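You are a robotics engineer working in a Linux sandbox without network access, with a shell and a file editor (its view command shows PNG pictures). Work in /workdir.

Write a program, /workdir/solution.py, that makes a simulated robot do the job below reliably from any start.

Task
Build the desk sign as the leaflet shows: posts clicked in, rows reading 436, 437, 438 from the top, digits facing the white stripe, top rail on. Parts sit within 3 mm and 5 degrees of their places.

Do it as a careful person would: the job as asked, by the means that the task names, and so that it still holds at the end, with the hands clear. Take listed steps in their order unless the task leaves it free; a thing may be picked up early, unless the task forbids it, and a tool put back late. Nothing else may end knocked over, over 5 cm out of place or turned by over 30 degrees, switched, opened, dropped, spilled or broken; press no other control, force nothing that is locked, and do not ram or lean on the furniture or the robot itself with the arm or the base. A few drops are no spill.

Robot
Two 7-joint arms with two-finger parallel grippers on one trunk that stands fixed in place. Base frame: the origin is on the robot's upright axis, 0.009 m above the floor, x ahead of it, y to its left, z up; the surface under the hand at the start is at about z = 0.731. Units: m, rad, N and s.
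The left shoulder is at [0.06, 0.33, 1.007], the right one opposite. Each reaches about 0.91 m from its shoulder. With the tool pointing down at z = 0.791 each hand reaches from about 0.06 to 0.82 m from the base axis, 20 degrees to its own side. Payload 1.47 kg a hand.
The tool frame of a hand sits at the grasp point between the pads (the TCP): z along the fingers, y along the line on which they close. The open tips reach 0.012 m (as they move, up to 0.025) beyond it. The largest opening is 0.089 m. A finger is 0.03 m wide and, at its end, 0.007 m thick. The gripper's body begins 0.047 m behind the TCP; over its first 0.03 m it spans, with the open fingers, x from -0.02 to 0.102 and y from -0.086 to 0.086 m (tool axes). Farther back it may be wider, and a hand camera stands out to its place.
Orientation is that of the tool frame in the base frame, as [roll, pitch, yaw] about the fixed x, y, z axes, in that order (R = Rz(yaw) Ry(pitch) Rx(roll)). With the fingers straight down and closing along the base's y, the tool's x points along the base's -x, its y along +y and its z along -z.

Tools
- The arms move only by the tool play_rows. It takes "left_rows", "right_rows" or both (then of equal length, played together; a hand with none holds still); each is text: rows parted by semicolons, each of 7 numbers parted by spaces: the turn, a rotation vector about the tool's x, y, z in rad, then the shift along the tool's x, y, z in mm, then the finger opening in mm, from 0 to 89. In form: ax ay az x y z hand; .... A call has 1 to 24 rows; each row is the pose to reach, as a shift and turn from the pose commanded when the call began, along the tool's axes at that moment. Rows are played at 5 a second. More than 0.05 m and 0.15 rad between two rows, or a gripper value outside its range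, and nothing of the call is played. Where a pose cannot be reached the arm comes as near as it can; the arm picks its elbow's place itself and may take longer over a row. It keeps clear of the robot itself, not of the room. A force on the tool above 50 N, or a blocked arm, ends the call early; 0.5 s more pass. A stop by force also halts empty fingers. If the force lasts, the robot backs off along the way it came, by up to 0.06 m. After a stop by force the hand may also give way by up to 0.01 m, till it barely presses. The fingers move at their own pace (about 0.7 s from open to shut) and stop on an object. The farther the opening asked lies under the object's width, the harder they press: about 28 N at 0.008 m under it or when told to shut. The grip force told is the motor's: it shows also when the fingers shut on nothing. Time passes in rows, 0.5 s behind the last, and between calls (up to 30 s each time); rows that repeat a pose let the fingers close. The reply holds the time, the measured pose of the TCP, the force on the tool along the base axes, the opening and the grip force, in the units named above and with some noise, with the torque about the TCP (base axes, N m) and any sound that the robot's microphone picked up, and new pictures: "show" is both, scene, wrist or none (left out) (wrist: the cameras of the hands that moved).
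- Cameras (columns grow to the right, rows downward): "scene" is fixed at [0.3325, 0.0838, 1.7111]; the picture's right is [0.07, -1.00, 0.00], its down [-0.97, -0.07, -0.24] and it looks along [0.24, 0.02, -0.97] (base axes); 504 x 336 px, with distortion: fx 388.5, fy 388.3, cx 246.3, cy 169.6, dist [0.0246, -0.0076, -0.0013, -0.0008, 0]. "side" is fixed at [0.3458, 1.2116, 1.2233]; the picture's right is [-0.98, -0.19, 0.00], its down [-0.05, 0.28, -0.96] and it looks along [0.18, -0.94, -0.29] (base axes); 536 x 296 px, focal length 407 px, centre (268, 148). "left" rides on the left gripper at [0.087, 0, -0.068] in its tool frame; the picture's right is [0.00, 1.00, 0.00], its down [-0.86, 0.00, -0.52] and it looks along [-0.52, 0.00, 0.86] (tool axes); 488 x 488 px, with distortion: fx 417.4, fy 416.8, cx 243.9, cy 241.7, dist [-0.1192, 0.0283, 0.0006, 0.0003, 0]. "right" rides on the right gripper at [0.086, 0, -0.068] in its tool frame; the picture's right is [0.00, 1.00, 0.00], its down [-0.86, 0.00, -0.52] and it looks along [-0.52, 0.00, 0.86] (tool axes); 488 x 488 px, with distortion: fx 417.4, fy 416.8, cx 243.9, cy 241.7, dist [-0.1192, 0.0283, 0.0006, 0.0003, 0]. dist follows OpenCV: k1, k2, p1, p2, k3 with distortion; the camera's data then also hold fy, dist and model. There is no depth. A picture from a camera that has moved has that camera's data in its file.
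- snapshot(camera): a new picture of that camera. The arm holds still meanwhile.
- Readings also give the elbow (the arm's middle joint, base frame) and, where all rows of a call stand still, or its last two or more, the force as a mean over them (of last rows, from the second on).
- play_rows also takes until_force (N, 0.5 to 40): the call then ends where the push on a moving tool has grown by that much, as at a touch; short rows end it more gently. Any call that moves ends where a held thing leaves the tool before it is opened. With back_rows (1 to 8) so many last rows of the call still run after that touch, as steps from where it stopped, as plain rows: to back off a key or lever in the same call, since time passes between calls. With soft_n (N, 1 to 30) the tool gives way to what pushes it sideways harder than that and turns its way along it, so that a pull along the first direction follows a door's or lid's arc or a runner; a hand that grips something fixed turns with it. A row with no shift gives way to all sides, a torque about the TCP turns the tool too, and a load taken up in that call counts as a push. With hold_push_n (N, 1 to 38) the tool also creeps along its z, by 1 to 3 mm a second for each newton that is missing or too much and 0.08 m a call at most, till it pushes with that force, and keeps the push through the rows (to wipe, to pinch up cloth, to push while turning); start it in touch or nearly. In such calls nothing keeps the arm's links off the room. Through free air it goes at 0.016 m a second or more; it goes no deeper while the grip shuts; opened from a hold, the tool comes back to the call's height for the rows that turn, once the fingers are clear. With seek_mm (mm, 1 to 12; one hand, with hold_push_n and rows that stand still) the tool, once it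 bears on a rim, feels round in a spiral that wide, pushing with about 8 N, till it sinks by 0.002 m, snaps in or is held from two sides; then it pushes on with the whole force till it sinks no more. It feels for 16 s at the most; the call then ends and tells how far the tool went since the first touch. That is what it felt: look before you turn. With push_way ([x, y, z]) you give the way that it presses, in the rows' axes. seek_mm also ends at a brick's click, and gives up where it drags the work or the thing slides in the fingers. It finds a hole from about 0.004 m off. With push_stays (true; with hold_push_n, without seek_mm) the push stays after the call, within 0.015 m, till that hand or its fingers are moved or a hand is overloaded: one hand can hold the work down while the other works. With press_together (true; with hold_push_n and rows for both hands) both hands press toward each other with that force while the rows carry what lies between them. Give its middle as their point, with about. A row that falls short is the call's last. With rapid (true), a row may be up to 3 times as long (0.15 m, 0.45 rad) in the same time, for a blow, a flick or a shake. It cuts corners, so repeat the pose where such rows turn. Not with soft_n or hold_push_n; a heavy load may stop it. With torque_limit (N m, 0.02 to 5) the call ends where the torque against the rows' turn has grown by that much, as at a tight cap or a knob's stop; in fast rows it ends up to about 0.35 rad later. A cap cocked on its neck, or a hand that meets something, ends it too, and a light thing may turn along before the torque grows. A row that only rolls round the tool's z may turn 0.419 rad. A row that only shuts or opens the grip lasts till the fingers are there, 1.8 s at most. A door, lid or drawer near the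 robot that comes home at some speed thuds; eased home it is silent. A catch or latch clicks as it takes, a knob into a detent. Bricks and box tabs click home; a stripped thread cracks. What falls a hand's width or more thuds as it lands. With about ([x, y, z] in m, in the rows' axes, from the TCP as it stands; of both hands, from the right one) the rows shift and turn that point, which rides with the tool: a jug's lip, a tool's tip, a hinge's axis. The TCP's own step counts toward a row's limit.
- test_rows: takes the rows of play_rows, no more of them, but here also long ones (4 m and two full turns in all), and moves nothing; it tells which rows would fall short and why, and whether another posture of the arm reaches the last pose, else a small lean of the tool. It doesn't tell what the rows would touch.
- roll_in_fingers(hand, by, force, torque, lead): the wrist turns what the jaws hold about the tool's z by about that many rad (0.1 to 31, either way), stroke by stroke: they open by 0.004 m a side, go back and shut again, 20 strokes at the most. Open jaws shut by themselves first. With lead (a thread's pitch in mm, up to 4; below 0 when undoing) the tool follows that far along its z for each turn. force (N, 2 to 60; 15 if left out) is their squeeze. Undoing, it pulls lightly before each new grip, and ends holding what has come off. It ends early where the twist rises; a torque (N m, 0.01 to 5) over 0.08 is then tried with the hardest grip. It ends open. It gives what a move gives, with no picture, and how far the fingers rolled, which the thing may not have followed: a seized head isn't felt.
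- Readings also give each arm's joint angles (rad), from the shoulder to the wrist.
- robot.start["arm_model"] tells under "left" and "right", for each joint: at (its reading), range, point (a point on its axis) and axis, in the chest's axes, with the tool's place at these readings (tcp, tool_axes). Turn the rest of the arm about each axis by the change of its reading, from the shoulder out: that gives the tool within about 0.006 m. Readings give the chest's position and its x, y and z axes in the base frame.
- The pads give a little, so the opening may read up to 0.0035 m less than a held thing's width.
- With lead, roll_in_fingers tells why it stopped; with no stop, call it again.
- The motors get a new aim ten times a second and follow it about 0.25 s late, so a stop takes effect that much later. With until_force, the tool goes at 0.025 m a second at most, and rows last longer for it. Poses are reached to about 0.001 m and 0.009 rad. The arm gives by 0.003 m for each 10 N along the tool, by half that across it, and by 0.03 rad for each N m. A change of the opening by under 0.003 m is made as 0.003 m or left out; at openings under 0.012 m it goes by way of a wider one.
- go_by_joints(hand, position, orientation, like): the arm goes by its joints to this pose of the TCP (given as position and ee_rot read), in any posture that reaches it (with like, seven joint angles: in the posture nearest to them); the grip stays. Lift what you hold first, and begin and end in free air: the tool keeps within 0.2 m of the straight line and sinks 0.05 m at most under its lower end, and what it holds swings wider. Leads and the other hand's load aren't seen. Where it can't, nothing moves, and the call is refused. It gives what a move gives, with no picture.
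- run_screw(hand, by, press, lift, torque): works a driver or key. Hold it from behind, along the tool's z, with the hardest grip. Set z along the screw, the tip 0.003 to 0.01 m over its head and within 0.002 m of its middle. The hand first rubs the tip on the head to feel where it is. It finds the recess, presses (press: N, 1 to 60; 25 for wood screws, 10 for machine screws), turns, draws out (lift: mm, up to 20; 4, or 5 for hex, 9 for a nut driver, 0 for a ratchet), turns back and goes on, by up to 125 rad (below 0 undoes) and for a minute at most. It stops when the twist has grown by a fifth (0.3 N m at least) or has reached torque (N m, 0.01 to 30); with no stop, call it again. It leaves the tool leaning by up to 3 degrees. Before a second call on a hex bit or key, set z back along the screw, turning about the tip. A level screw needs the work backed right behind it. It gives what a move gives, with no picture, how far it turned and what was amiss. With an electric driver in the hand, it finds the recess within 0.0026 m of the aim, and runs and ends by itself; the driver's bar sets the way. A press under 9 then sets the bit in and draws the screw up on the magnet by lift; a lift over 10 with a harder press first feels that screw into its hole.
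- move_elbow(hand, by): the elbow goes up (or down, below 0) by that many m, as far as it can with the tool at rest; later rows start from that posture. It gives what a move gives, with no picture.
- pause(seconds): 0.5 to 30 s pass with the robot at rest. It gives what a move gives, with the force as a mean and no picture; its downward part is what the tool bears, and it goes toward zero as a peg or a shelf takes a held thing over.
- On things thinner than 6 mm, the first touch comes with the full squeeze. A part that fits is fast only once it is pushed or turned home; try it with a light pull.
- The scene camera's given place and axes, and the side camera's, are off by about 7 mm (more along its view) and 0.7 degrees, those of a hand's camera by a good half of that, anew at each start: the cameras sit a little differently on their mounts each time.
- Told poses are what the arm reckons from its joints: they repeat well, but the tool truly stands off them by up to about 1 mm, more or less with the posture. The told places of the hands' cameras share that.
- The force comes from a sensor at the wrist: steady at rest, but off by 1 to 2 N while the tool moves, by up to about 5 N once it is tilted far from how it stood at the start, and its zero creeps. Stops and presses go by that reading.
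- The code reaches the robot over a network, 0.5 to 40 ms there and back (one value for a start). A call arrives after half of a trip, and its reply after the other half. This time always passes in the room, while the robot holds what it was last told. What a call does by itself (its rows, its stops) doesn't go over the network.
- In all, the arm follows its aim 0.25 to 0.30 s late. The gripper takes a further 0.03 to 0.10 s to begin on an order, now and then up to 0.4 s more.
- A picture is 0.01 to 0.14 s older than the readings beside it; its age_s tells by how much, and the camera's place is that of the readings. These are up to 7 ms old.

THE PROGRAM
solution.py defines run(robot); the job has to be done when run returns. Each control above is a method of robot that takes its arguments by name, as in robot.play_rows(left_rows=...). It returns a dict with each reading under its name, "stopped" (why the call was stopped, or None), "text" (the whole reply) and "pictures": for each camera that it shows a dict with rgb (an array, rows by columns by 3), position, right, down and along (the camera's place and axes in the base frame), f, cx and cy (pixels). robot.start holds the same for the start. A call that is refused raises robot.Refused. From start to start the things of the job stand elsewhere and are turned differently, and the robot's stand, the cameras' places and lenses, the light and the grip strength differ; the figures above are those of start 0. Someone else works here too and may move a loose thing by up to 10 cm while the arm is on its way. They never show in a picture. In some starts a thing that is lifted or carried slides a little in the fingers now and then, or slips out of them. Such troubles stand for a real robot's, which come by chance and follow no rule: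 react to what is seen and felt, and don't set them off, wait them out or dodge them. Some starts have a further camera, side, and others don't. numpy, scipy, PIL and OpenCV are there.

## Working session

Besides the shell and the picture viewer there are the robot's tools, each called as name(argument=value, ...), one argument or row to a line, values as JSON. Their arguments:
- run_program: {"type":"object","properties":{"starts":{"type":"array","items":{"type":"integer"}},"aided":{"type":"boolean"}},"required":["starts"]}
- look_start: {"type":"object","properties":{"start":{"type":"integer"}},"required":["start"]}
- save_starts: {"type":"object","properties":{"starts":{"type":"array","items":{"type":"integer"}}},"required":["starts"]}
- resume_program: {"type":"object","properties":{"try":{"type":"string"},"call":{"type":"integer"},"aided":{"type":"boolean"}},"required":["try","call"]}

Start 0 reads:
t: 0.0
left_position: [0.3895, 0.2501, 1.0594]
left_ee_rot: [-3.142, 0.0, -3.142]
left_contact_force: [0.0, 0.0, 0.0]
left_wrist_torque: [0.0, 0.0, 0.0]
left_gripper_width: 0.0888
left_grip_force: 0.1
left_joint angles: [1.068, -0.62, -0.613, 2.213, -0.342, 1.463, -2.555]
left_elbow: [0.0212, 0.4631, 1.27]
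right_position: [0.3673, -0.1361, 1.0748]
right_ee_rot: [3.141, 0.0, -3.142]
right_contact_force: [0.0, 0.0, 0.0]
right_wrist_torque: [0.0, 0.0, 0.0]
right_gripper_width: 0.0888
right_grip_force: 0.1
right_joint angles: [1.023, -0.424, -0.367, 2.114, -0.148, 1.429, -2.433]
right_elbow: [0.0369, -0.4049, 1.2939]
chest position: [0.0, -0.0001, 1.0069]
chest axes: [[1.0, 0.0, 0.0], [0.0, 1.0, 0.0], [0.0, 0.0, 1.0]]
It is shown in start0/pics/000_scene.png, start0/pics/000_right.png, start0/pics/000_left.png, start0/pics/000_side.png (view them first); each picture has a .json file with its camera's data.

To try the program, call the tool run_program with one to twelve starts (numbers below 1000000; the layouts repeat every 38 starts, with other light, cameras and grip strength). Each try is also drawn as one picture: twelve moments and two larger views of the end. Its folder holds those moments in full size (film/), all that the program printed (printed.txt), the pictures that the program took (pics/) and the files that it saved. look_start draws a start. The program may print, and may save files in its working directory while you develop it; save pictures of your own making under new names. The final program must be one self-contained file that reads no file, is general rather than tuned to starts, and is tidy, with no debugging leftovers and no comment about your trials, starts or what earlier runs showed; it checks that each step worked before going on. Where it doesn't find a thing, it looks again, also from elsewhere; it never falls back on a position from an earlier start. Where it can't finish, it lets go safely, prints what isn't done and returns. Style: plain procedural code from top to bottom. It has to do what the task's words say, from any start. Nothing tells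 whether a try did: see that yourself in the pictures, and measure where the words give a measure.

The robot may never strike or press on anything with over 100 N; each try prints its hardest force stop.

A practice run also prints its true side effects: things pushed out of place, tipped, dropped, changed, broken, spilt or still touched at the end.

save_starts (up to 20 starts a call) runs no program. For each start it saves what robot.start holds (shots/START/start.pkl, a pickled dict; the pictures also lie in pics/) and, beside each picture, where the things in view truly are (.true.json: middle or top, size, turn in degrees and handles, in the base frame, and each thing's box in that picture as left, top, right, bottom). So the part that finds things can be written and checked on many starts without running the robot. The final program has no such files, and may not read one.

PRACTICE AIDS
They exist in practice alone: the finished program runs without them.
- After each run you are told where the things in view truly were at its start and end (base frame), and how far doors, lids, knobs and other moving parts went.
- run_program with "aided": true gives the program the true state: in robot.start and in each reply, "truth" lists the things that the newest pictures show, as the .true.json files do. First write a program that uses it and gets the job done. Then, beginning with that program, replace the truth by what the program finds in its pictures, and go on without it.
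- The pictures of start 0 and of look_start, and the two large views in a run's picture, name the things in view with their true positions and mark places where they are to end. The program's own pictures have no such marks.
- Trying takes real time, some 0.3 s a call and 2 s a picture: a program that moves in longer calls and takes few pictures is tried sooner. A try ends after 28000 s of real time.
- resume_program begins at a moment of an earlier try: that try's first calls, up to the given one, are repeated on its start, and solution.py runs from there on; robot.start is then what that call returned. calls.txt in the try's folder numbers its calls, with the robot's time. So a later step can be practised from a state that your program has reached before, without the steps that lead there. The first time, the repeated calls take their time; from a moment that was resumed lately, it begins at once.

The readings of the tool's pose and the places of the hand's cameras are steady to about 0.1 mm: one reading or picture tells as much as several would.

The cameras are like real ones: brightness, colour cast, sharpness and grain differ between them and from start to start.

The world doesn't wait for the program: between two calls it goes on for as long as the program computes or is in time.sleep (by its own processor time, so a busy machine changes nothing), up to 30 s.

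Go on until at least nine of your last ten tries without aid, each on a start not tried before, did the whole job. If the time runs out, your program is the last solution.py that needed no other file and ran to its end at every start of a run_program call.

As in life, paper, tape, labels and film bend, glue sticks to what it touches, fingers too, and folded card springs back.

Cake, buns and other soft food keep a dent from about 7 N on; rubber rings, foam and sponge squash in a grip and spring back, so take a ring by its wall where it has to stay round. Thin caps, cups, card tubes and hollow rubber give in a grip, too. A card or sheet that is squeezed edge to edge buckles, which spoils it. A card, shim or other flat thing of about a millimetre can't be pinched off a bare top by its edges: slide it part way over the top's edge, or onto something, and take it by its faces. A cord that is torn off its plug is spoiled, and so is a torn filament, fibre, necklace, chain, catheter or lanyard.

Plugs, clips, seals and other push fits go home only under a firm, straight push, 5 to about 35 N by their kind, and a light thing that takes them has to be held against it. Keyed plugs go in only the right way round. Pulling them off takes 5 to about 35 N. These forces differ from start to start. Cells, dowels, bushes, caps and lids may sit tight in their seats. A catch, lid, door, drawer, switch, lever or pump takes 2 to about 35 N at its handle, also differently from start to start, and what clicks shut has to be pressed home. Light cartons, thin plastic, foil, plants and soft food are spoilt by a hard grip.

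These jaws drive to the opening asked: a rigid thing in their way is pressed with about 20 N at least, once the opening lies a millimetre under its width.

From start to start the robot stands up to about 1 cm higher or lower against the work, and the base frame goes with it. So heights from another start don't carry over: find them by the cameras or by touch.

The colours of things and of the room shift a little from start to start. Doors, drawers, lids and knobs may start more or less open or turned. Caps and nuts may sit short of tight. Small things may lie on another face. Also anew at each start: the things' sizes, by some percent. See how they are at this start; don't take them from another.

```bash
cd /workdir; ls -laR . | head -50; for f in start0/pics/*.json; do echo $f; cat $f; echo; done; nproc; free -g; python3 -c "import cv2, scipy, numpy; print(cv2.__version__, scipy.__version__, numpy.__version__)"
```

```text
.:
total 16
drwxr-xr-x  4 agent agent 4096 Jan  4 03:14 .
drwxr-xr-x 22 root  root  4096 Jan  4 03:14 ..
drwxr-xr-x  2 agent agent 4096 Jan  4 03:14 pics
drwxr-xr-x  3 agent agent 4096 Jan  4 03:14 start0

./pics:
total 8
drwxr-xr-x 2 agent agent 4096 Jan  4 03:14 .
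drwxr-xr-x 4 agent agent 4096 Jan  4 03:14 ..

./start0:
total 12
drwxr-xr-x 3 agent agent 4096 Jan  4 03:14 .
drwxr-xr-x 4 agent agent 4096 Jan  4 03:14 ..
drwxr-xr-x 2 agent agent 4096 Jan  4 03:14 pics

./start0/pics:
total 1132
drwxr-xr-x 2 agent agent   4096 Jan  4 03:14 .
drwxr-xr-x 3 agent agent   4096 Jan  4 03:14 ..
-rw-r--r-- 1 agent agent    272 Jan  1  1970 000_left.json
-rw-r--r-- 1 agent agent 266430 Jan  1  1970 000_left.png
-rw-r--r-- 1 agent agent    273 Jan  1  1970 000_right.json
-rw-r--r-- 1 agent agent 328799 Jan  1  1970 000_right.png
-rw-r--r-- 1 agent agent    276 Jan  1  1970 000_scene.json
-rw-r--r-- 1 agent agent 253703 Jan  1  1970 000_scene.png
-rw-r--r-- 1 agent agent    198 Jan  1  1970 000_side.json
-rw-r--r-- 1 agent agent 274822 Jan  1  1970 000_side.png
start0/pics/000_left.json
{"position": [0.3023, 0.2491, 1.1265], "right": [-0.0009, 1.0, 0.001], "down": [0.8559, 0.0003, 0.5172], "along": [0.5172, 0.0013, -0.8559], "f": 417.4, "cx": 243.9, "cy": 241.7, "fy": 416.8, "dist": [-0.1192, 0.0283, 0.0006, 0.0003, 0], "model": "radial", "age_s": 0.032}
start0/pics/000_right.json
{"position": [0.2817, -0.1354, 1.1438], "right": [0.0011, 1.0, 0.001], "down": [0.8565, -0.0015, 0.5162], "along": [0.5162, 0.0003, -0.8565], "f": 417.4, "cx": 243.9, "cy": 241.7, "fy": 416.8, "dist": [-0.1192, 0.0283, 0.0006, 0.0003, 0], "model": "radial", "age_s": 0.036}
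start0/pics/000_scene.json
{"position": [0.3325, 0.0838, 1.7111], "right": [0.0726, -0.9974, 0.0], "down": [-0.969, -0.0706, -0.2369], "along": [0.2362, 0.0172, -0.9715], "f": 388.5, "cx": 246.3, "cy": 169.6, "fy": 388.3, "dist": [0.0246, -0.0076, -0.0013, -0.0008, 0], "model": "radial", "age_s": 0.04}
start0/pics/000_side.json
{"position": [0.3458, 1.2116, 1.2233], "right": [-0.9815, -0.1915, 0.0], "down": [-0.0548, 0.281, -0.9581], "along": [0.1835, -0.9404, -0.2863], "f": 406.6, "cx": 268.0, "cy": 148.0, "age_s": 0.044}
2
               total        used        free      shared  buff/cache   available
Mem:               3           0           3           0           0           3
Swap:              0           0           0
4.12.0 1.16.1 2.3.5
```

View /workdir/start0/pics/000_scene.png

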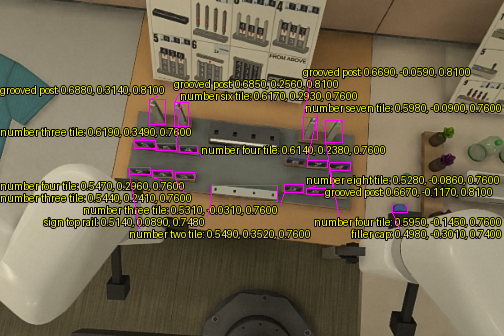

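View /workdir/start0/pics/000_right.png

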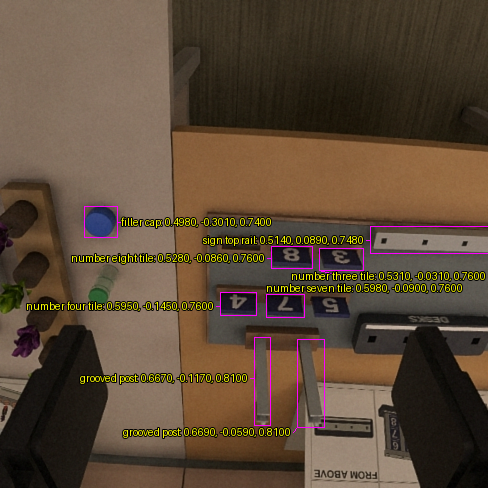

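View /workdir/start0/pics/000_left.png

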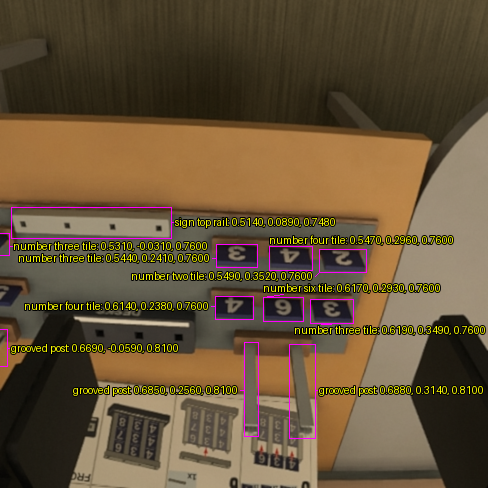

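View /workdir/start0/pics/000_side.png

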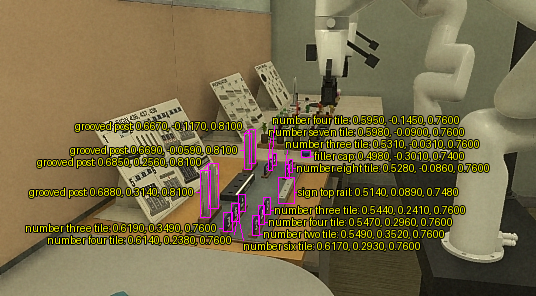

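save_starts(
  starts=[0,1,2,3,4,5,6,7,8,9,10,11,12,13,14,15,16,17,18,19],
)

```text
shots/0: start.pkl, pics/000_scene.true.json, pics/000_right.true.json, pics/000_left.true.json, pics/000_side.true.json
shots/1: start.pkl, pics/000_scene.true.json, pics/000_right.true.json, pics/000_left.true.json, pics/000_side.true.json
shots/2: start.pkl, pics/000_scene.true.json, pics/000_right.true.json, pics/000_left.true.json, pics/000_side.true.json
shots/3: start.pkl, pics/000_scene.true.json, pics/000_right.true.json, pics/000_left.true.json, pics/000_side.true.json
shots/4: start.pkl, pics/000_scene.true.json, pics/000_right.true.json, pics/000_left.true.json, pics/000_side.true.json
shots/5: start.pkl, pics/000_scene.true.json, pics/000_right.true.json, pics/000_left.true.json, pics/000_side.true.json
shots/6: start.pkl, pics/000_scene.true.json, pics/000_right.true.json, pics/000_left.true.json, pics/000_side.true.json
shots/7: start.pkl, pics/000_scene.true.json, pics/000_right.true.json, pics/000_left.true.json, pics/000_side.true.json
shots/8: start.pkl, pics/000_scene.true.json, pics/000_right.true.json, pics/000_left.true.json, pics/000_side.true.json
shots/9: start.pkl, pics/000_scene.true.json, pics/000_right.true.json, pics/000_left.true.json, pics/000_side.true.json
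shots/10: start.pkl, pics/000_scene.true.json, pics/000_right.true.json, pics/000_left.true.json, pics/000_side.true.json
shots/11: start.pkl, pics/000_scene.true.json, pics/000_right.true.json, pics/000_left.true.json, pics/000_side.true.json
shots/12: start.pkl, pics/000_scene.true.json, pics/000_right.true.json, pics/000_left.true.json, pics/000_side.true.json
shots/13: start.pkl, pics/000_scene.true.json, pics/000_right.true.json, pics/000_left.true.json, pics/000_side.true.json
shots/14: start.pkl, pics/000_scene.true.json, pics/000_right.true.json, pics/000_left.true.json, pics/000_side.true.json
shots/15: start.pkl, pics/000_scene.true.json, pics/000_right.true.json, pics/000_left.true.json, pics/000_side.true.json
shots/16: start.pkl, pics/000_scene.true.json, pics/000_right.true.json, pics/000_left.true.json, pics/000_side.true.json
shots/17: start.pkl, pics/000_scene.true.json, pics/000_right.true.json, pics/000_left.true.json, pics/000_side.true.json
shots/18: start.pkl, pics/000_scene.true.json, pics/000_right.true.json, pics/000_left.true.json, pics/000_side.true.json
shots/19: start.pkl, pics/000_scene.true.json, pics/000_right.true.json, pics/000_left.true.json, pics/000_side.true.json
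```

```bash
cd /workdir; ls shots/0 shots/0/pics; for f in shots/0/pics/*.true.json; do echo $f; cat $f; echo; done; python3 -c "
import pickle
s=pickle.load(open('shots/0/start.pkl','rb'))
for k,v in s.items():
    if k=='pictures':
        for c,p in v.items(): print(c,{a:(b if a!='rgb' else b.shape) for a,b in p.items()})
    else: print(k,repr(v))
"
```

```text
shots/0:
pics
start.pkl

shots/0/pics:
000_left.json
000_left.png
000_left.true.json
000_right.json
000_right.png
000_right.true.json
000_scene.json
000_scene.png
000_scene.true.json
000_side.json
000_side.png
000_side.true.json
shots/0/pics/000_left.true.json
{"time_s": 0.0, "things": [{"name": "number four tile", "centre": [0.547, 0.296, 0.76], "size": [0.042, 0.006, 0.038], "yaw": -93.0, "tilt": 0, "foot_top_z": [0.741, 0.779], "box": [269, 246, 312, 270]}, {"name": "number three tile", "centre": [0.619, 0.349, 0.76], "size": [0.042, 0.006, 0.038], "yaw": -93.0, "tilt": 0, "foot_top_z": [0.741, 0.779], "box": [310, 299, 353, 323]}, {"name": "number eight tile", "centre": [0.528, -0.086, 0.76], "size": [0.042, 0.006, 0.038], "yaw": -93.0, "tilt": 0, "foot_top_z": [0.741, 0.779]}, {"name": "number four tile", "centre": [0.614, 0.238, 0.76], "size": [0.042, 0.006, 0.038], "yaw": -93.0, "tilt": 0, "foot_top_z": [0.741, 0.779], "box": [215, 296, 253, 319]}, {"name": "number three tile", "centre": [0.531, -0.031, 0.76], "size": [0.042, 0.006, 0.038], "yaw": -93.0, "tilt": 0, "foot_top_z": [0.741, 0.779], "box": [-14, 233, 9, 255]}, {"name": "number seven tile", "centre": [0.598, -0.09, 0.76], "size": [0.042, 0.006, 0.038], "yaw": -93.0, "tilt": 0, "foot_top_z": [0.741, 0.779]}, {"name": "number four tile", "centre": [0.595, -0.145, 0.76], "size": [0.042, 0.006, 0.038], "yaw": -93.0, "tilt": 0, "foot_top_z": [0.741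, 0.779]}, {"name": "number three tile", "centre": [0.544, 0.241, 0.76], "size": [0.042, 0.006, 0.038], "yaw": -93.0, "tilt": 0, "foot_top_z": [0.741, 0.779], "box": [216, 244, 257, 267]}, {"name": "number six tile", "centre": [0.617, 0.293, 0.76], "size": [0.042, 0.006, 0.038], "yaw": -93.0, "tilt": 0, "foot_top_z": [0.741, 0.779], "box": [263, 297, 303, 321]}, {"name": "sign top rail", "centre": [0.514, 0.089, 0.748], "size": [0.165, 0.021, 0.015], "yaw": 88.0, "tilt": 0, "foot_top_z": [0.741, 0.756], "box": [11, 207, 171, 238]}, {"name": "grooved post", "centre": [0.688, 0.314, 0.81], "size": [0.013, 0.015, 0.137], "yaw": -93.0, "tilt": 0, "foot_top_z": [0.742, 0.879], "box": [289, 344, 315, 438]}, {"name": "grooved post", "centre": [0.685, 0.256, 0.81], "size": [0.013, 0.015, 0.137], "yaw": -93.0, "tilt": 0, "foot_top_z": [0.742, 0.879], "box": [244, 342, 258, 436]}, {"name": "grooved post", "centre": [0.669, -0.059, 0.81], "size": [0.013, 0.015, 0.137], "yaw": -93.0, "tilt": 0, "foot_top_z": [0.742, 0.879], "box": [-13, 329, 7, 366]}, {"name": "grooved post", "centre": [0.667, -0.117, 0.81], "size": [0.013, 0.015, 0.137], "yaw": -93.0, "tilt": 0, "foot_top_z": [0.742, 0.879]}, {"name": "number two tile", "centre": [0.549, 0.352, 0.76], "size": [0.042, 0.006, 0.038], "yaw": -93.0, "tilt": 0, "foot_top_z": [0.741, 0.779], "box": [319, 249, 366, 272]}, {"name": "filler cap", "centre": [0.498, -0.301, 0.74], "size": [0.032, 0.032, 0.017], "yaw": 87.0, "tilt": 0, "foot_top_z": [0.731, 0.748]}]}
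shots/0/pics/000_right.true.json
{"time_s": 0.0, "things": [{"name": "number four tile", "centre": [0.547, 0.296, 0.76], "size": [0.042, 0.006, 0.038], "yaw": -93.0, "tilt": 0, "foot_top_z": [0.741, 0.779]}, {"name": "number three tile", "centre": [0.619, 0.349, 0.76], "size": [0.042, 0.006, 0.038], "yaw": -93.0, "tilt": 0, "foot_top_z": [0.741, 0.779]}, {"name": "number eight tile", "centre": [0.528, -0.086, 0.76], "size": [0.042, 0.006, 0.038], "yaw": -93.0, "tilt": 0, "foot_top_z": [0.741, 0.779], "box": [271, 246, 312, 268]}, {"name": "number four tile", "centre": [0.614, 0.238, 0.76], "size": [0.042, 0.006, 0.038], "yaw": -93.0, "tilt": 0, "foot_top_z": [0.741, 0.779]}, {"name": "number three tile", "centre": [0.531, -0.031, 0.76], "size": [0.042, 0.006, 0.038], "yaw": -93.0, "tilt": 0, "foot_top_z": [0.741, 0.779], "box": [319, 248, 363, 270]}, {"name": "number seven tile", "centre": [0.598, -0.09, 0.76], "size": [0.042, 0.006, 0.038], "yaw": -93.0, "tilt": 0, "foot_top_z": [0.741, 0.779], "box": [266, 294, 304, 317]}, {"name": "number four tile", "centre": [0.595, -0.145, 0.76], "size": [0.042, 0.006, 0.038], "yaw": -93.0, "tilt": 0, "foot_top_z": [0.741, 0.779], "box": [220, 292, 256, 315]}, {"name": "number three tile", "centre": [0.544, 0.241, 0.76], "size": [0.042, 0.006, 0.038], "yaw": -93.0, "tilt": 0, "foot_top_z": [0.741, 0.779]}, {"name": "number six tile", "centre": [0.617, 0.293, 0.76], "size": [0.042, 0.006, 0.038], "yaw": -93.0, "tilt": 0, "foot_top_z": [0.741, 0.779]}, {"name": "sign top rail", "centre": [0.514, 0.089, 0.748], "size": [0.165, 0.021, 0.015], "yaw": 88.0, "tilt": 0, "foot_top_z": [0.741, 0.756], "box": [370, 226, 502, 253]}, {"name": "grooved post", "centre": [0.688, 0.314, 0.81], "size": [0.013, 0.015, 0.137], "yaw": -93.0, "tilt": 0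, "foot_top_z": [0.742, 0.879]}, {"name": "grooved post", "centre": [0.685, 0.256, 0.81], "size": [0.013, 0.015, 0.137], "yaw": -93.0, "tilt": 0, "foot_top_z": [0.742, 0.879]}, {"name": "grooved post", "centre": [0.669, -0.059, 0.81], "size": [0.013, 0.015, 0.137], "yaw": -93.0, "tilt": 0, "foot_top_z": [0.742, 0.879], "box": [297, 339, 324, 427]}, {"name": "grooved post", "centre": [0.667, -0.117, 0.81], "size": [0.013, 0.015, 0.137], "yaw": -93.0, "tilt": 0, "foot_top_z": [0.742, 0.879], "box": [254, 337, 270, 425]}, {"name": "number two tile", "centre": [0.549, 0.352, 0.76], "size": [0.042, 0.006, 0.038], "yaw": -93.0, "tilt": 0, "foot_top_z": [0.741, 0.779]}, {"name": "filler cap", "centre": [0.498, -0.301, 0.74], "size": [0.032, 0.032, 0.017], "yaw": 87.0, "tilt": 0, "foot_top_z": [0.731, 0.748], "box": [84, 206, 117, 237]}]}
shots/0/pics/000_scene.true.json
{"time_s": 0.0, "things": [{"name": "number four tile", "centre": [0.547, 0.296, 0.76], "size": [0.042, 0.006, 0.038], "yaw": -93.0, "tilt": 0, "foot_top_z": [0.741, 0.779], "box": [152, 170, 172, 177]}, {"name": "number three tile", "centre": [0.619, 0.349, 0.76], "size": [0.042, 0.006, 0.038], "yaw": -93.0, "tilt": 0, "foot_top_z": [0.741, 0.779], "box": [134, 140, 155, 148]}, {"name": "number eight tile", "centre": [0.528, -0.086, 0.76], "size": [0.042, 0.006, 0.038], "yaw": -93.0, "tilt": 0, "foot_top_z": [0.741, 0.779], "box": [306, 188, 325, 194]}, {"name": "number four tile", "centre": [0.614, 0.238, 0.76], "size": [0.042, 0.006, 0.038], "yaw": -93.0, "tilt": 0, "foot_top_z": [0.741, 0.779], "box": [179, 145, 197, 152]}, {"name": "number three tile", "centre": [0.531, -0.031, 0.76], "size": [0.042, 0.006, 0.038], "yaw": -93.0, "tilt": 0, "foot_top_z": [0.741, 0.779], "box": [284, 184, 303, 192]}, {"name":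 "number seven tile", "centre": [0.598, -0.09, 0.76], "size": [0.042, 0.006, 0.038], "yaw": -93.0, "tilt": 0, "foot_top_z": [0.741, 0.779], "box": [307, 160, 327, 167]}, {"name": "number four tile", "centre": [0.595, -0.145, 0.76], "size": [0.042, 0.006, 0.038], "yaw": -93.0, "tilt": 0, "foot_top_z": [0.741, 0.779], "box": [329, 162, 350, 170]}, {"name": "number three tile", "centre": [0.544, 0.241, 0.76], "size": [0.042, 0.006, 0.038], "yaw": -93.0, "tilt": 0, "foot_top_z": [0.741, 0.779], "box": [175, 172, 194, 179]}, {"name": "number six tile", "centre": [0.617, 0.293, 0.76], "size": [0.042, 0.006, 0.038], "yaw": -93.0, "tilt": 0, "foot_top_z": [0.741, 0.779], "box": [156, 143, 176, 150]}, {"name": "sign top rail", "centre": [0.514, 0.089, 0.748], "size": [0.165, 0.021, 0.015], "yaw": 88.0, "tilt": 0, "foot_top_z": [0.741, 0.756], "box": [211, 185, 277, 201]}, {"name": "grooved post", "centre": [0.688, 0.314, 0.81], "size": [0.013, 0.015, 0.137], "yaw": -93.0, "tilt": 0, "foot_top_z": [0.742, 0.879], "box": [149, 99, 165, 124]}, {"name": "grooved post", "centre": [0.685, 0.256, 0.81], "size": [0.013, 0.015, 0.137], "yaw": -93.0, "tilt": 0, "foot_top_z": [0.742, 0.879], "box": [174, 102, 188, 126]}, {"name": "grooved post", "centre": [0.669, -0.059, 0.81], "size": [0.013, 0.015, 0.137], "yaw": -93.0, "tilt": 0, "foot_top_z": [0.742, 0.879], "box": [303, 117, 317, 139]}, {"name": "grooved post", "centre": [0.667, -0.117, 0.81], "size": [0.013, 0.015, 0.137], "yaw": -93.0, "tilt": 0, "foot_top_z": [0.742, 0.879], "box": [325, 120, 342, 142]}, {"name": "number two tile", "centre": [0.549, 0.352, 0.76], "size": [0.042, 0.006, 0.038], "yaw": -93.0, "tilt": 0, "foot_top_z": [0.741, 0.779], "box": [129, 167, 150, 174]}, {"name": "filler cap", "centre": [0.498, -0.301, 0.74],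 "size": [0.032, 0.032, 0.017], "yaw": 87.0, "tilt": 0, "foot_top_z": [0.731, 0.748], "box": [392, 203, 407, 212]}]}
shots/0/pics/000_side.true.json
{"time_s": 0.0, "things": [{"name": "number four tile", "centre": [0.547, 0.296, 0.76], "size": [0.042, 0.006, 0.038], "yaw": -93.0, "tilt": 0, "foot_top_z": [0.741, 0.779], "box": [258, 205, 264, 224]}, {"name": "number three tile", "centre": [0.619, 0.349, 0.76], "size": [0.042, 0.006, 0.038], "yaw": -93.0, "tilt": 0, "foot_top_z": [0.741, 0.779], "box": [223, 212, 232, 231]}, {"name": "number eight tile", "centre": [0.528, -0.086, 0.76], "size": [0.042, 0.006, 0.038], "yaw": -93.0, "tilt": 0, "foot_top_z": [0.741, 0.779], "box": [288, 159, 292, 172]}, {"name": "number four tile", "centre": [0.614, 0.238, 0.76], "size": [0.042, 0.006, 0.038], "yaw": -93.0, "tilt": 0, "foot_top_z": [0.741, 0.779], "box": [238, 194, 245, 211]}, {"name": "number three tile", "centre": [0.531, -0.031, 0.76], "size": [0.042, 0.006, 0.038], "yaw": -93.0, "tilt": 0, "foot_top_z": [0.741, 0.779], "box": [285, 164, 289, 178]}, {"name": "number seven tile", "centre": [0.598, -0.09, 0.76], "size": [0.042, 0.006, 0.038], "yaw": -93.0, "tilt": 0, "foot_top_z": [0.741, 0.779], "box": [268, 158, 272, 170]}, {"name": "number four tile", "centre": [0.595, -0.145, 0.76], "size": [0.042, 0.006, 0.038], "yaw": -93.0, "tilt": 0, "foot_top_z": [0.741, 0.779], "box": [272, 153, 276, 165]}, {"name": "number three tile", "centre": [0.544, 0.241, 0.76], "size": [0.042, 0.006, 0.038], "yaw": -93.0, "tilt": 0, "foot_top_z": [0.741, 0.779], "box": [263, 197, 270, 214]}, {"name": "number six tile", "centre": [0.617, 0.293, 0.76], "size": [0.042, 0.006, 0.038], "yaw": -93.0, "tilt": 0, "foot_top_z": [0.741, 0.779], "box": [231, 203, 239, 221]}, {"name": "sign top rail",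 "centre": [0.514, 0.089, 0.748], "size": [0.165, 0.021, 0.015], "yaw": 88.0, "tilt": 0, "foot_top_z": [0.741, 0.756], "box": [278, 177, 294, 203]}, {"name": "grooved post", "centre": [0.688, 0.314, 0.81], "size": [0.013, 0.015, 0.137], "yaw": -93.0, "tilt": 0, "foot_top_z": [0.742, 0.879], "box": [200, 170, 210, 217]}, {"name": "grooved post", "centre": [0.685, 0.256, 0.81], "size": [0.013, 0.015, 0.137], "yaw": -93.0, "tilt": 0, "foot_top_z": [0.742, 0.879], "box": [208, 163, 218, 208]}, {"name": "grooved post", "centre": [0.669, -0.059, 0.81], "size": [0.013, 0.015, 0.137], "yaw": -93.0, "tilt": 0, "foot_top_z": [0.742, 0.879], "box": [244, 133, 251, 169]}, {"name": "grooved post", "centre": [0.667, -0.117, 0.81], "size": [0.013, 0.015, 0.137], "yaw": -93.0, "tilt": 0, "foot_top_z": [0.742, 0.879], "box": [249, 129, 255, 163]}, {"name": "number two tile", "centre": [0.549, 0.352, 0.76], "size": [0.042, 0.006, 0.038], "yaw": -93.0, "tilt": 0, "foot_top_z": [0.741, 0.779], "box": [252, 215, 259, 235]}, {"name": "filler cap", "centre": [0.498, -0.301, 0.74], "size": [0.032, 0.032, 0.017], "yaw": 87.0, "tilt": 0, "foot_top_z": [0.731, 0.748], "box": [301, 150, 310, 157]}]}
stopped None
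text 't: 0.0\nleft_position: [0.3895, 0.2501, 1.0594]\nleft_ee_rot: [-3.142, 0.0, -3.142]\nleft_contact_force: [0.0, 0.0, 0.0]\nleft_wrist_torque: [0.0, 0.0, 0.0]\nleft_gripper_width: 0.0888\nleft_grip_force: 0.1\nleft_joint angles: [1.068, -0.62, -0.613, 2.213, -0.342, 1.463, -2.555]\nleft_elbow: [0.0212, 0.4631, 1.27]\nright_position: [0.3673, -0.1361, 1.0748]\nright_ee_rot: [3.141, 0.0, -3.142]\nright_contact_force: [0.0, 0.0, 0.0]\nright_wrist_torque: [0.0, 0.0, 0.0]\nright_gripper_width: 0.0888\nright_grip_force: 0.1\nright_joint angles: [1.023, -0.424, -0.367, 2.114, -0.148, 1.429, -2.433]\nright_elbow: [0.0369, -0.4049, 1.2939]\nchest position: [0.0, -0.0001, 1.0069]\nchest axes: [[1.0, 0.0, 0.0], [0.0, 1.0, 0.0], [0.0, 0.0, 1.0]]'
t 0.0
left_position [0.3895, 0.2501, 1.0594]
left_ee_rot [-3.142, 0.0, -3.142]
left_contact_force [0.0, 0.0, 0.0]
left_wrist_torque [0.0, 0.0, 0.0]
left_gripper_width 0.0888
left_grip_force 0.1
left_joint angles [1.068, -0.62, -0.613, 2.213, -0.342, 1.463, -2.555]
left_elbow [0.0212, 0.4631, 1.27]
right_position [0.3673, -0.1361, 1.0748]
right_ee_rot [3.141, 0.0, -3.142]
right_contact_force [0.0, 0.0, 0.0]
right_wrist_torque [0.0, 0.0, 0.0]
right_gripper_width 0.0888
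right_grip_force 0.1
right_joint angles [1.023, -0.424, -0.367, 2.114, -0.148, 1.429, -2.433]
right_elbow [0.0369, -0.4049, 1.2939]
chest position [0.0, -0.0001, 1.0069]
chest axes [[1.0, 0.0, 0.0], [0.0, 1.0, 0.0], [0.0, 0.0, 1.0]]
scene {'position': array([0.3325, 0.0838, 1.7111]), 'right': array([ 0.0726, -0.9974,  0.    ]), 'down': array([-0.969 , -0.0706, -0.2369]), 'along': array([ 0.2362,  0.0172, -0.9715]), 'f': 388.5, 'cx': 246.3, 'cy': 169.6, 'fy': 388.3, 'dist': array([ 0.0246, -0.0076, -0.0013, -0.0008,  0.    ]), 'model': 'radial', 'age_s': 0.04, 'rgb': (336, 504, 3)}
right {'position': array([ 0.2817, -0.1354,  1.1438]), 'right': array([0.0011, 1.    , 0.001 ]), 'down': array([ 0.8565, -0.0015,  0.5162]), 'along': array([ 5.162e-01,  3.000e-04, -8.565e-01]), 'f': 417.4, 'cx': 243.9, 'cy': 241.7, 'fy': 416.8, 'dist': array([-0.1192,  0.0283,  0.0006,  0.0003,  0.    ]), 'model': 'radial', 'age_s': 0.036, 'rgb': (488, 488, 3)}
left {'position': array([0.3023, 0.2491, 1.1265]), 'right': array([-9.e-04,  1.e+00,  1.e-03]), 'down': array([8.559e-01, 3.000e-04, 5.172e-01]), 'along': array([ 0.5172,  0.0013, -0.8559]), 'f': 417.4, 'cx': 243.9, 'cy': 241.7, 'fy': 416.8, 'dist': array([-0.1192,  0.0283,  0.0006,  0.0003,  0.    ]), 'model': 'radial', 'age_s': 0.032, 'rgb': (488, 488, 3)}
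side {'position': array([0.3458, 1.2116, 1.2233]), 'right': array([-0.9815, -0.1915,  0.    ]), 'down': array([-0.0548,  0.281 , -0.9581]), 'along': array([ 0.1835, -0.9404, -0.2863]), 'f': 406.6, 'cx': 268.0, 'cy': 148.0, 'age_s': 0.044, 'rgb': (296, 536, 3)}
arm_model {'left': {'at': [1.06727, -0.61977, -0.61313, 2.21343, -0.34296, 1.46241, -2.55534], 'range': [[-3.05433, 3.05433], [-2.02458, 2.05949], [-3.05433, 3.05433], [-0.05236, 3.15905], [-3.05433, 3.05433], [-1.65806, 3.10669], [-3.05433, 3.05433]], 'point': [[0.06, 0.33, 0.0], [0.06, 0.33, 0.0], [-0.0221, 0.479, 0.2385], [0.0212, 0.463, 0.2635], [0.326, 0.2922, 0.2992], [0.326, 0.2922, 0.2992], [0.3893, 0.2502, 0.2022]], 'axis': [[0.0, 0.0, -1.0], [0.8759, 0.4825, 0.0], [0.2802, -0.5087, -0.8141], [0.4903, 0.8049, -0.3342], [-0.8286, 0.5494, 0.1076], [0.5526, 0.8334, 0.0001], [-0.0005, 0.0002, 1.0]], 'slides': [False, False, False, False, False, False, False], 'tcp': [0.3894, 0.2502, 0.0524], 'tool_axes': [[-1.0, -0.0007, -0.0005], [-0.0007, 1.0, -0.0002], [0.0005, -0.0002, -1.0]]}, 'right': {'at': [1.02311, -0.42394, -0.36565, 2.11342, -0.1487, 1.42925, -2.43229], 'range': [[-3.05433, 3.05433], [-2.02458, 2.05949], [-3.05433, 3.05433], [-0.05236, 3.15905], [-3.05433, 3.05433], [-1.65806, 3.10669], [-3.05433, 3.05433]], 'point': [[0.06, -0.33, 0.0], [0.06, -0.33, 0.0], [-0.0028, -0.4329, 0.2671], [0.0365, -0.4045, 0.2872], [0.3097, -0.1856, 0.3146], [0.3097, -0.1856, 0.3146], [0.3674, -0.1361, 0.2175]], 'axis': [[0.0, 0.0, 1.0], [-0.8537, 0.5208, 0.0], [-0.2142, -0.3512, 0.9115], [-0.6275, 0.7646, 0.1471], [0.7517, 0.6442, -0.1416], [-0.6507, 0.7594, 0.0005], [-0.0007, 0.0, -1.0]], 'slides': [False, False, False, False, False, False, False], 'tcp': [0.3672, -0.1361, 0.0677], 'tool_axes': [[-1.0, 0.0008, 0.0007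], [0.0008, 1.0, 0.0], [-0.0007, 0.0, -1.0]]}}
```

```bash
cd /workdir; mkdir -p v; python3 -c "
import cv2
im=cv2.imread('shots/0/pics/000_scene.png'); cv2.imwrite('v/a.png',cv2.resize(im,None,fx=3,fy=3,interpolation=cv2.INTER_CUBIC))
im=cv2.imread('shots/0/pics/000_left.png'); cv2.imwrite('v/b.png',cv2.resize(im[::-1,::-1],None,fx=2.5,fy=2.5,interpolation=cv2.INTER_CUBIC))
"
```

```text
(no output)
```

View /workdir/v/a.png

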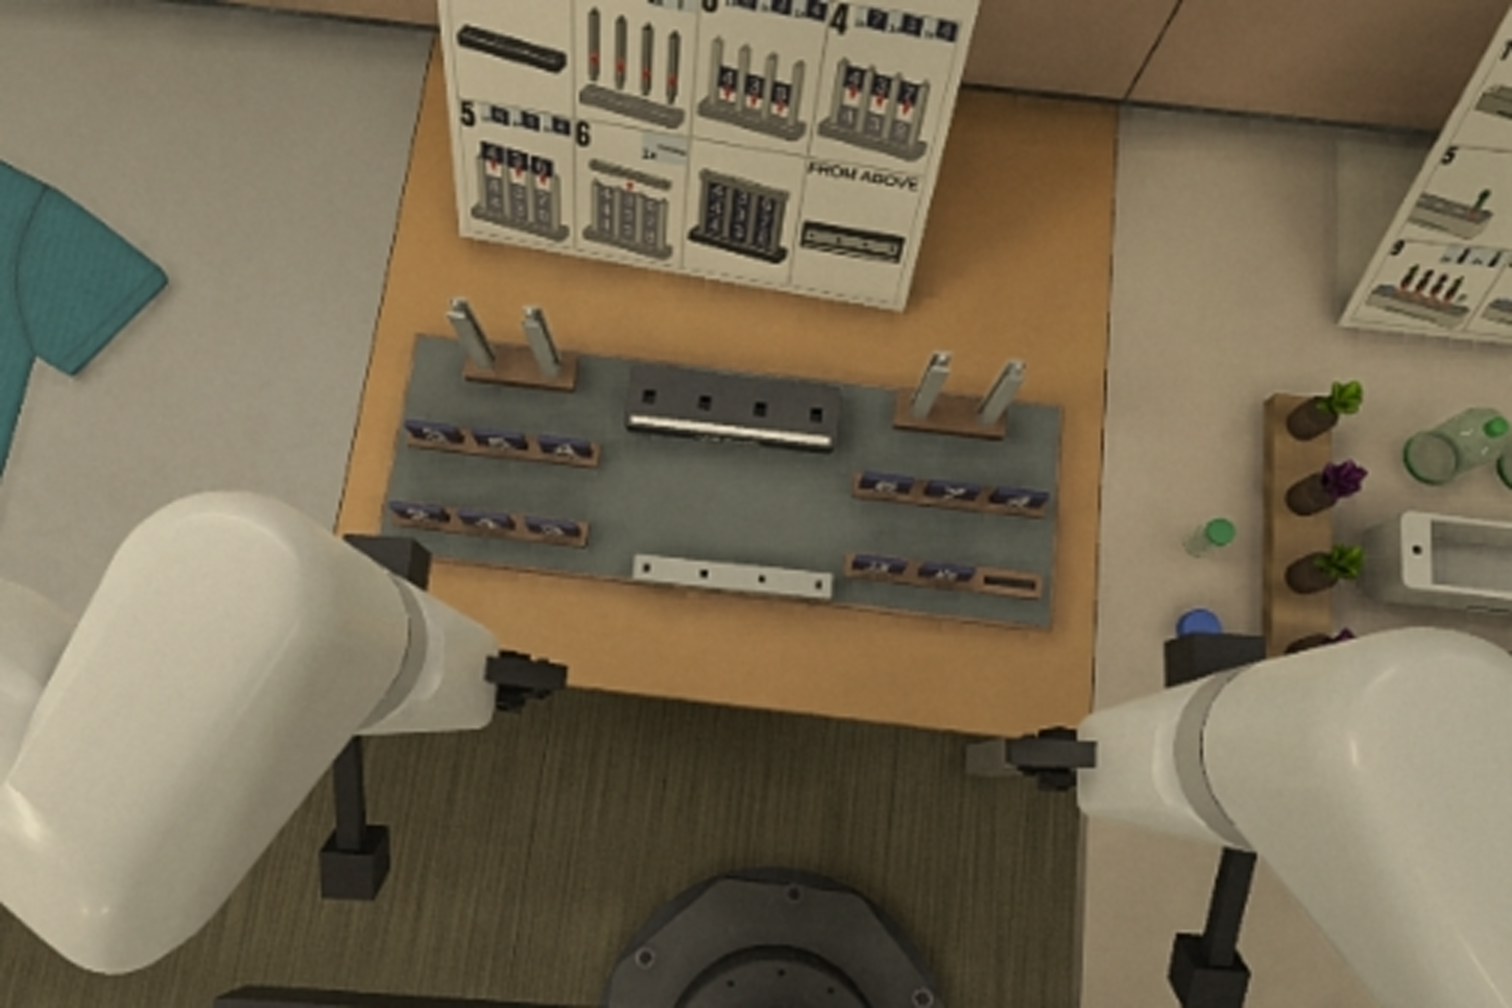

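View /workdir/v/b.png

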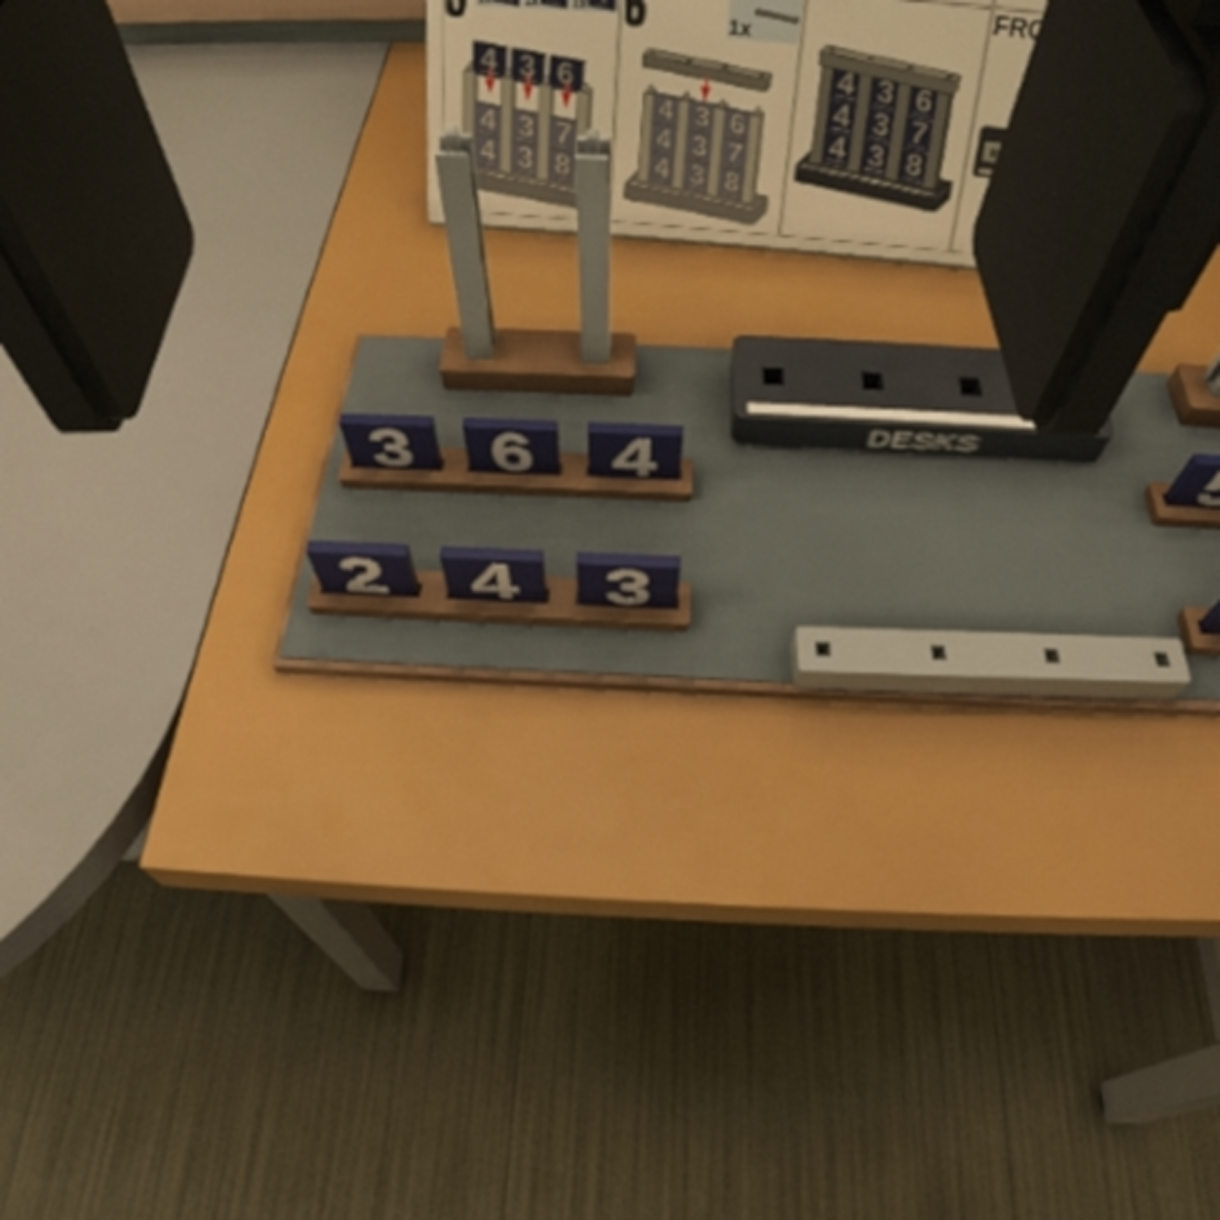

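save_starts(
  starts=[20,21,22,23,24,25,26,27,28,29,30,31,32,33,34,35,36,37],
)

```text
shots/20: start.pkl, pics/000_scene.true.json, pics/000_right.true.json, pics/000_left.true.json, pics/000_side.true.json
shots/21: start.pkl, pics/000_scene.true.json, pics/000_right.true.json, pics/000_left.true.json, pics/000_side.true.json
shots/22: start.pkl, pics/000_scene.true.json, pics/000_right.true.json, pics/000_left.true.json, pics/000_side.true.json
shots/23: start.pkl, pics/000_scene.true.json, pics/000_right.true.json, pics/000_left.true.json, pics/000_side.true.json
shots/24: start.pkl, pics/000_scene.true.json, pics/000_right.true.json, pics/000_left.true.json, pics/000_side.true.json
shots/25: start.pkl, pics/000_scene.true.json, pics/000_right.true.json, pics/000_left.true.json, pics/000_side.true.json
shots/26: start.pkl, pics/000_scene.true.json, pics/000_right.true.json, pics/000_left.true.json, pics/000_side.true.json
shots/27: start.pkl, pics/000_scene.true.json, pics/000_right.true.json, pics/000_left.true.json, pics/000_side.true.json
shots/28: start.pkl, pics/000_scene.true.json, pics/000_right.true.json, pics/000_left.true.json, pics/000_side.true.json
shots/29: start.pkl, pics/000_scene.true.json, pics/000_right.true.json, pics/000_left.true.json, pics/000_side.true.json
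shots/30: start.pkl, pics/000_scene.true.json, pics/000_right.true.json, pics/000_left.true.json, pics/000_side.true.json
shots/31: start.pkl, pics/000_scene.true.json, pics/000_right.true.json, pics/000_left.true.json, pics/000_side.true.json
shots/32: start.pkl, pics/000_scene.true.json, pics/000_right.true.json, pics/000_left.true.json, pics/000_side.true.json
shots/33: start.pkl, pics/000_scene.true.json, pics/000_right.true.json, pics/000_left.true.json, pics/000_side.true.json
shots/34: start.pkl, pics/000_scene.true.json, pics/000_right.true.json, pics/000_left.true.json, pics/000_side.true.json
shots/35: start.pkl, pics/000_scene.true.json, pics/000_right.true.json, pics/000_left.true.json, pics/000_side.true.json
shots/36: start.pkl, pics/000_scene.true.json, pics/000_right.true.json, pics/000_left.true.json, pics/000_side.true.json
shots/37: start.pkl, pics/000_scene.true.json, pics/000_right.true.json, pics/000_left.true.json, pics/000_side.true.json
```

```bash
cd /workdir; python3 -c "
import cv2, numpy as np
for k in range(2):
    ims=[]
    for s in range(12*k,12*k+12):
        try:
            im=cv2.imread(f'shots/{s}/pics/000_scene.png')
            print(s, im.shape)
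            im=cv2.resize(im,(504,336))
        except Exception as e: im=np.zeros((336,504,3),np.uint8)
        cv2.putText(im,str(s),(5,25),0,0.8,(0,255,255),2); ims.append(im)
    cv2.imwrite(f'v/m{k}.png',np.vstack([np.hstack(ims[i*3:i*3+3]) for i in range(4)]))
"
```

```text
0 (336, 504, 3)
1 (336, 504, 3)
2 (336, 504, 3)
3 (336, 504, 3)
4 (336, 504, 3)
5 (336, 504, 3)
6 (336, 504, 3)
7 (336, 504, 3)
8 (336, 504, 3)
9 (336, 504, 3)
10 (336, 504, 3)
11 (336, 504, 3)
12 (336, 504, 3)
13 (336, 504, 3)
14 (336, 504, 3)
15 (336, 504, 3)
16 (336, 504, 3)
17 (336, 504, 3)
18 (336, 504, 3)
19 (336, 504, 3)
20 (336, 504, 3)
21 (336, 504, 3)
22 (336, 504, 3)
23 (336, 504, 3)
```

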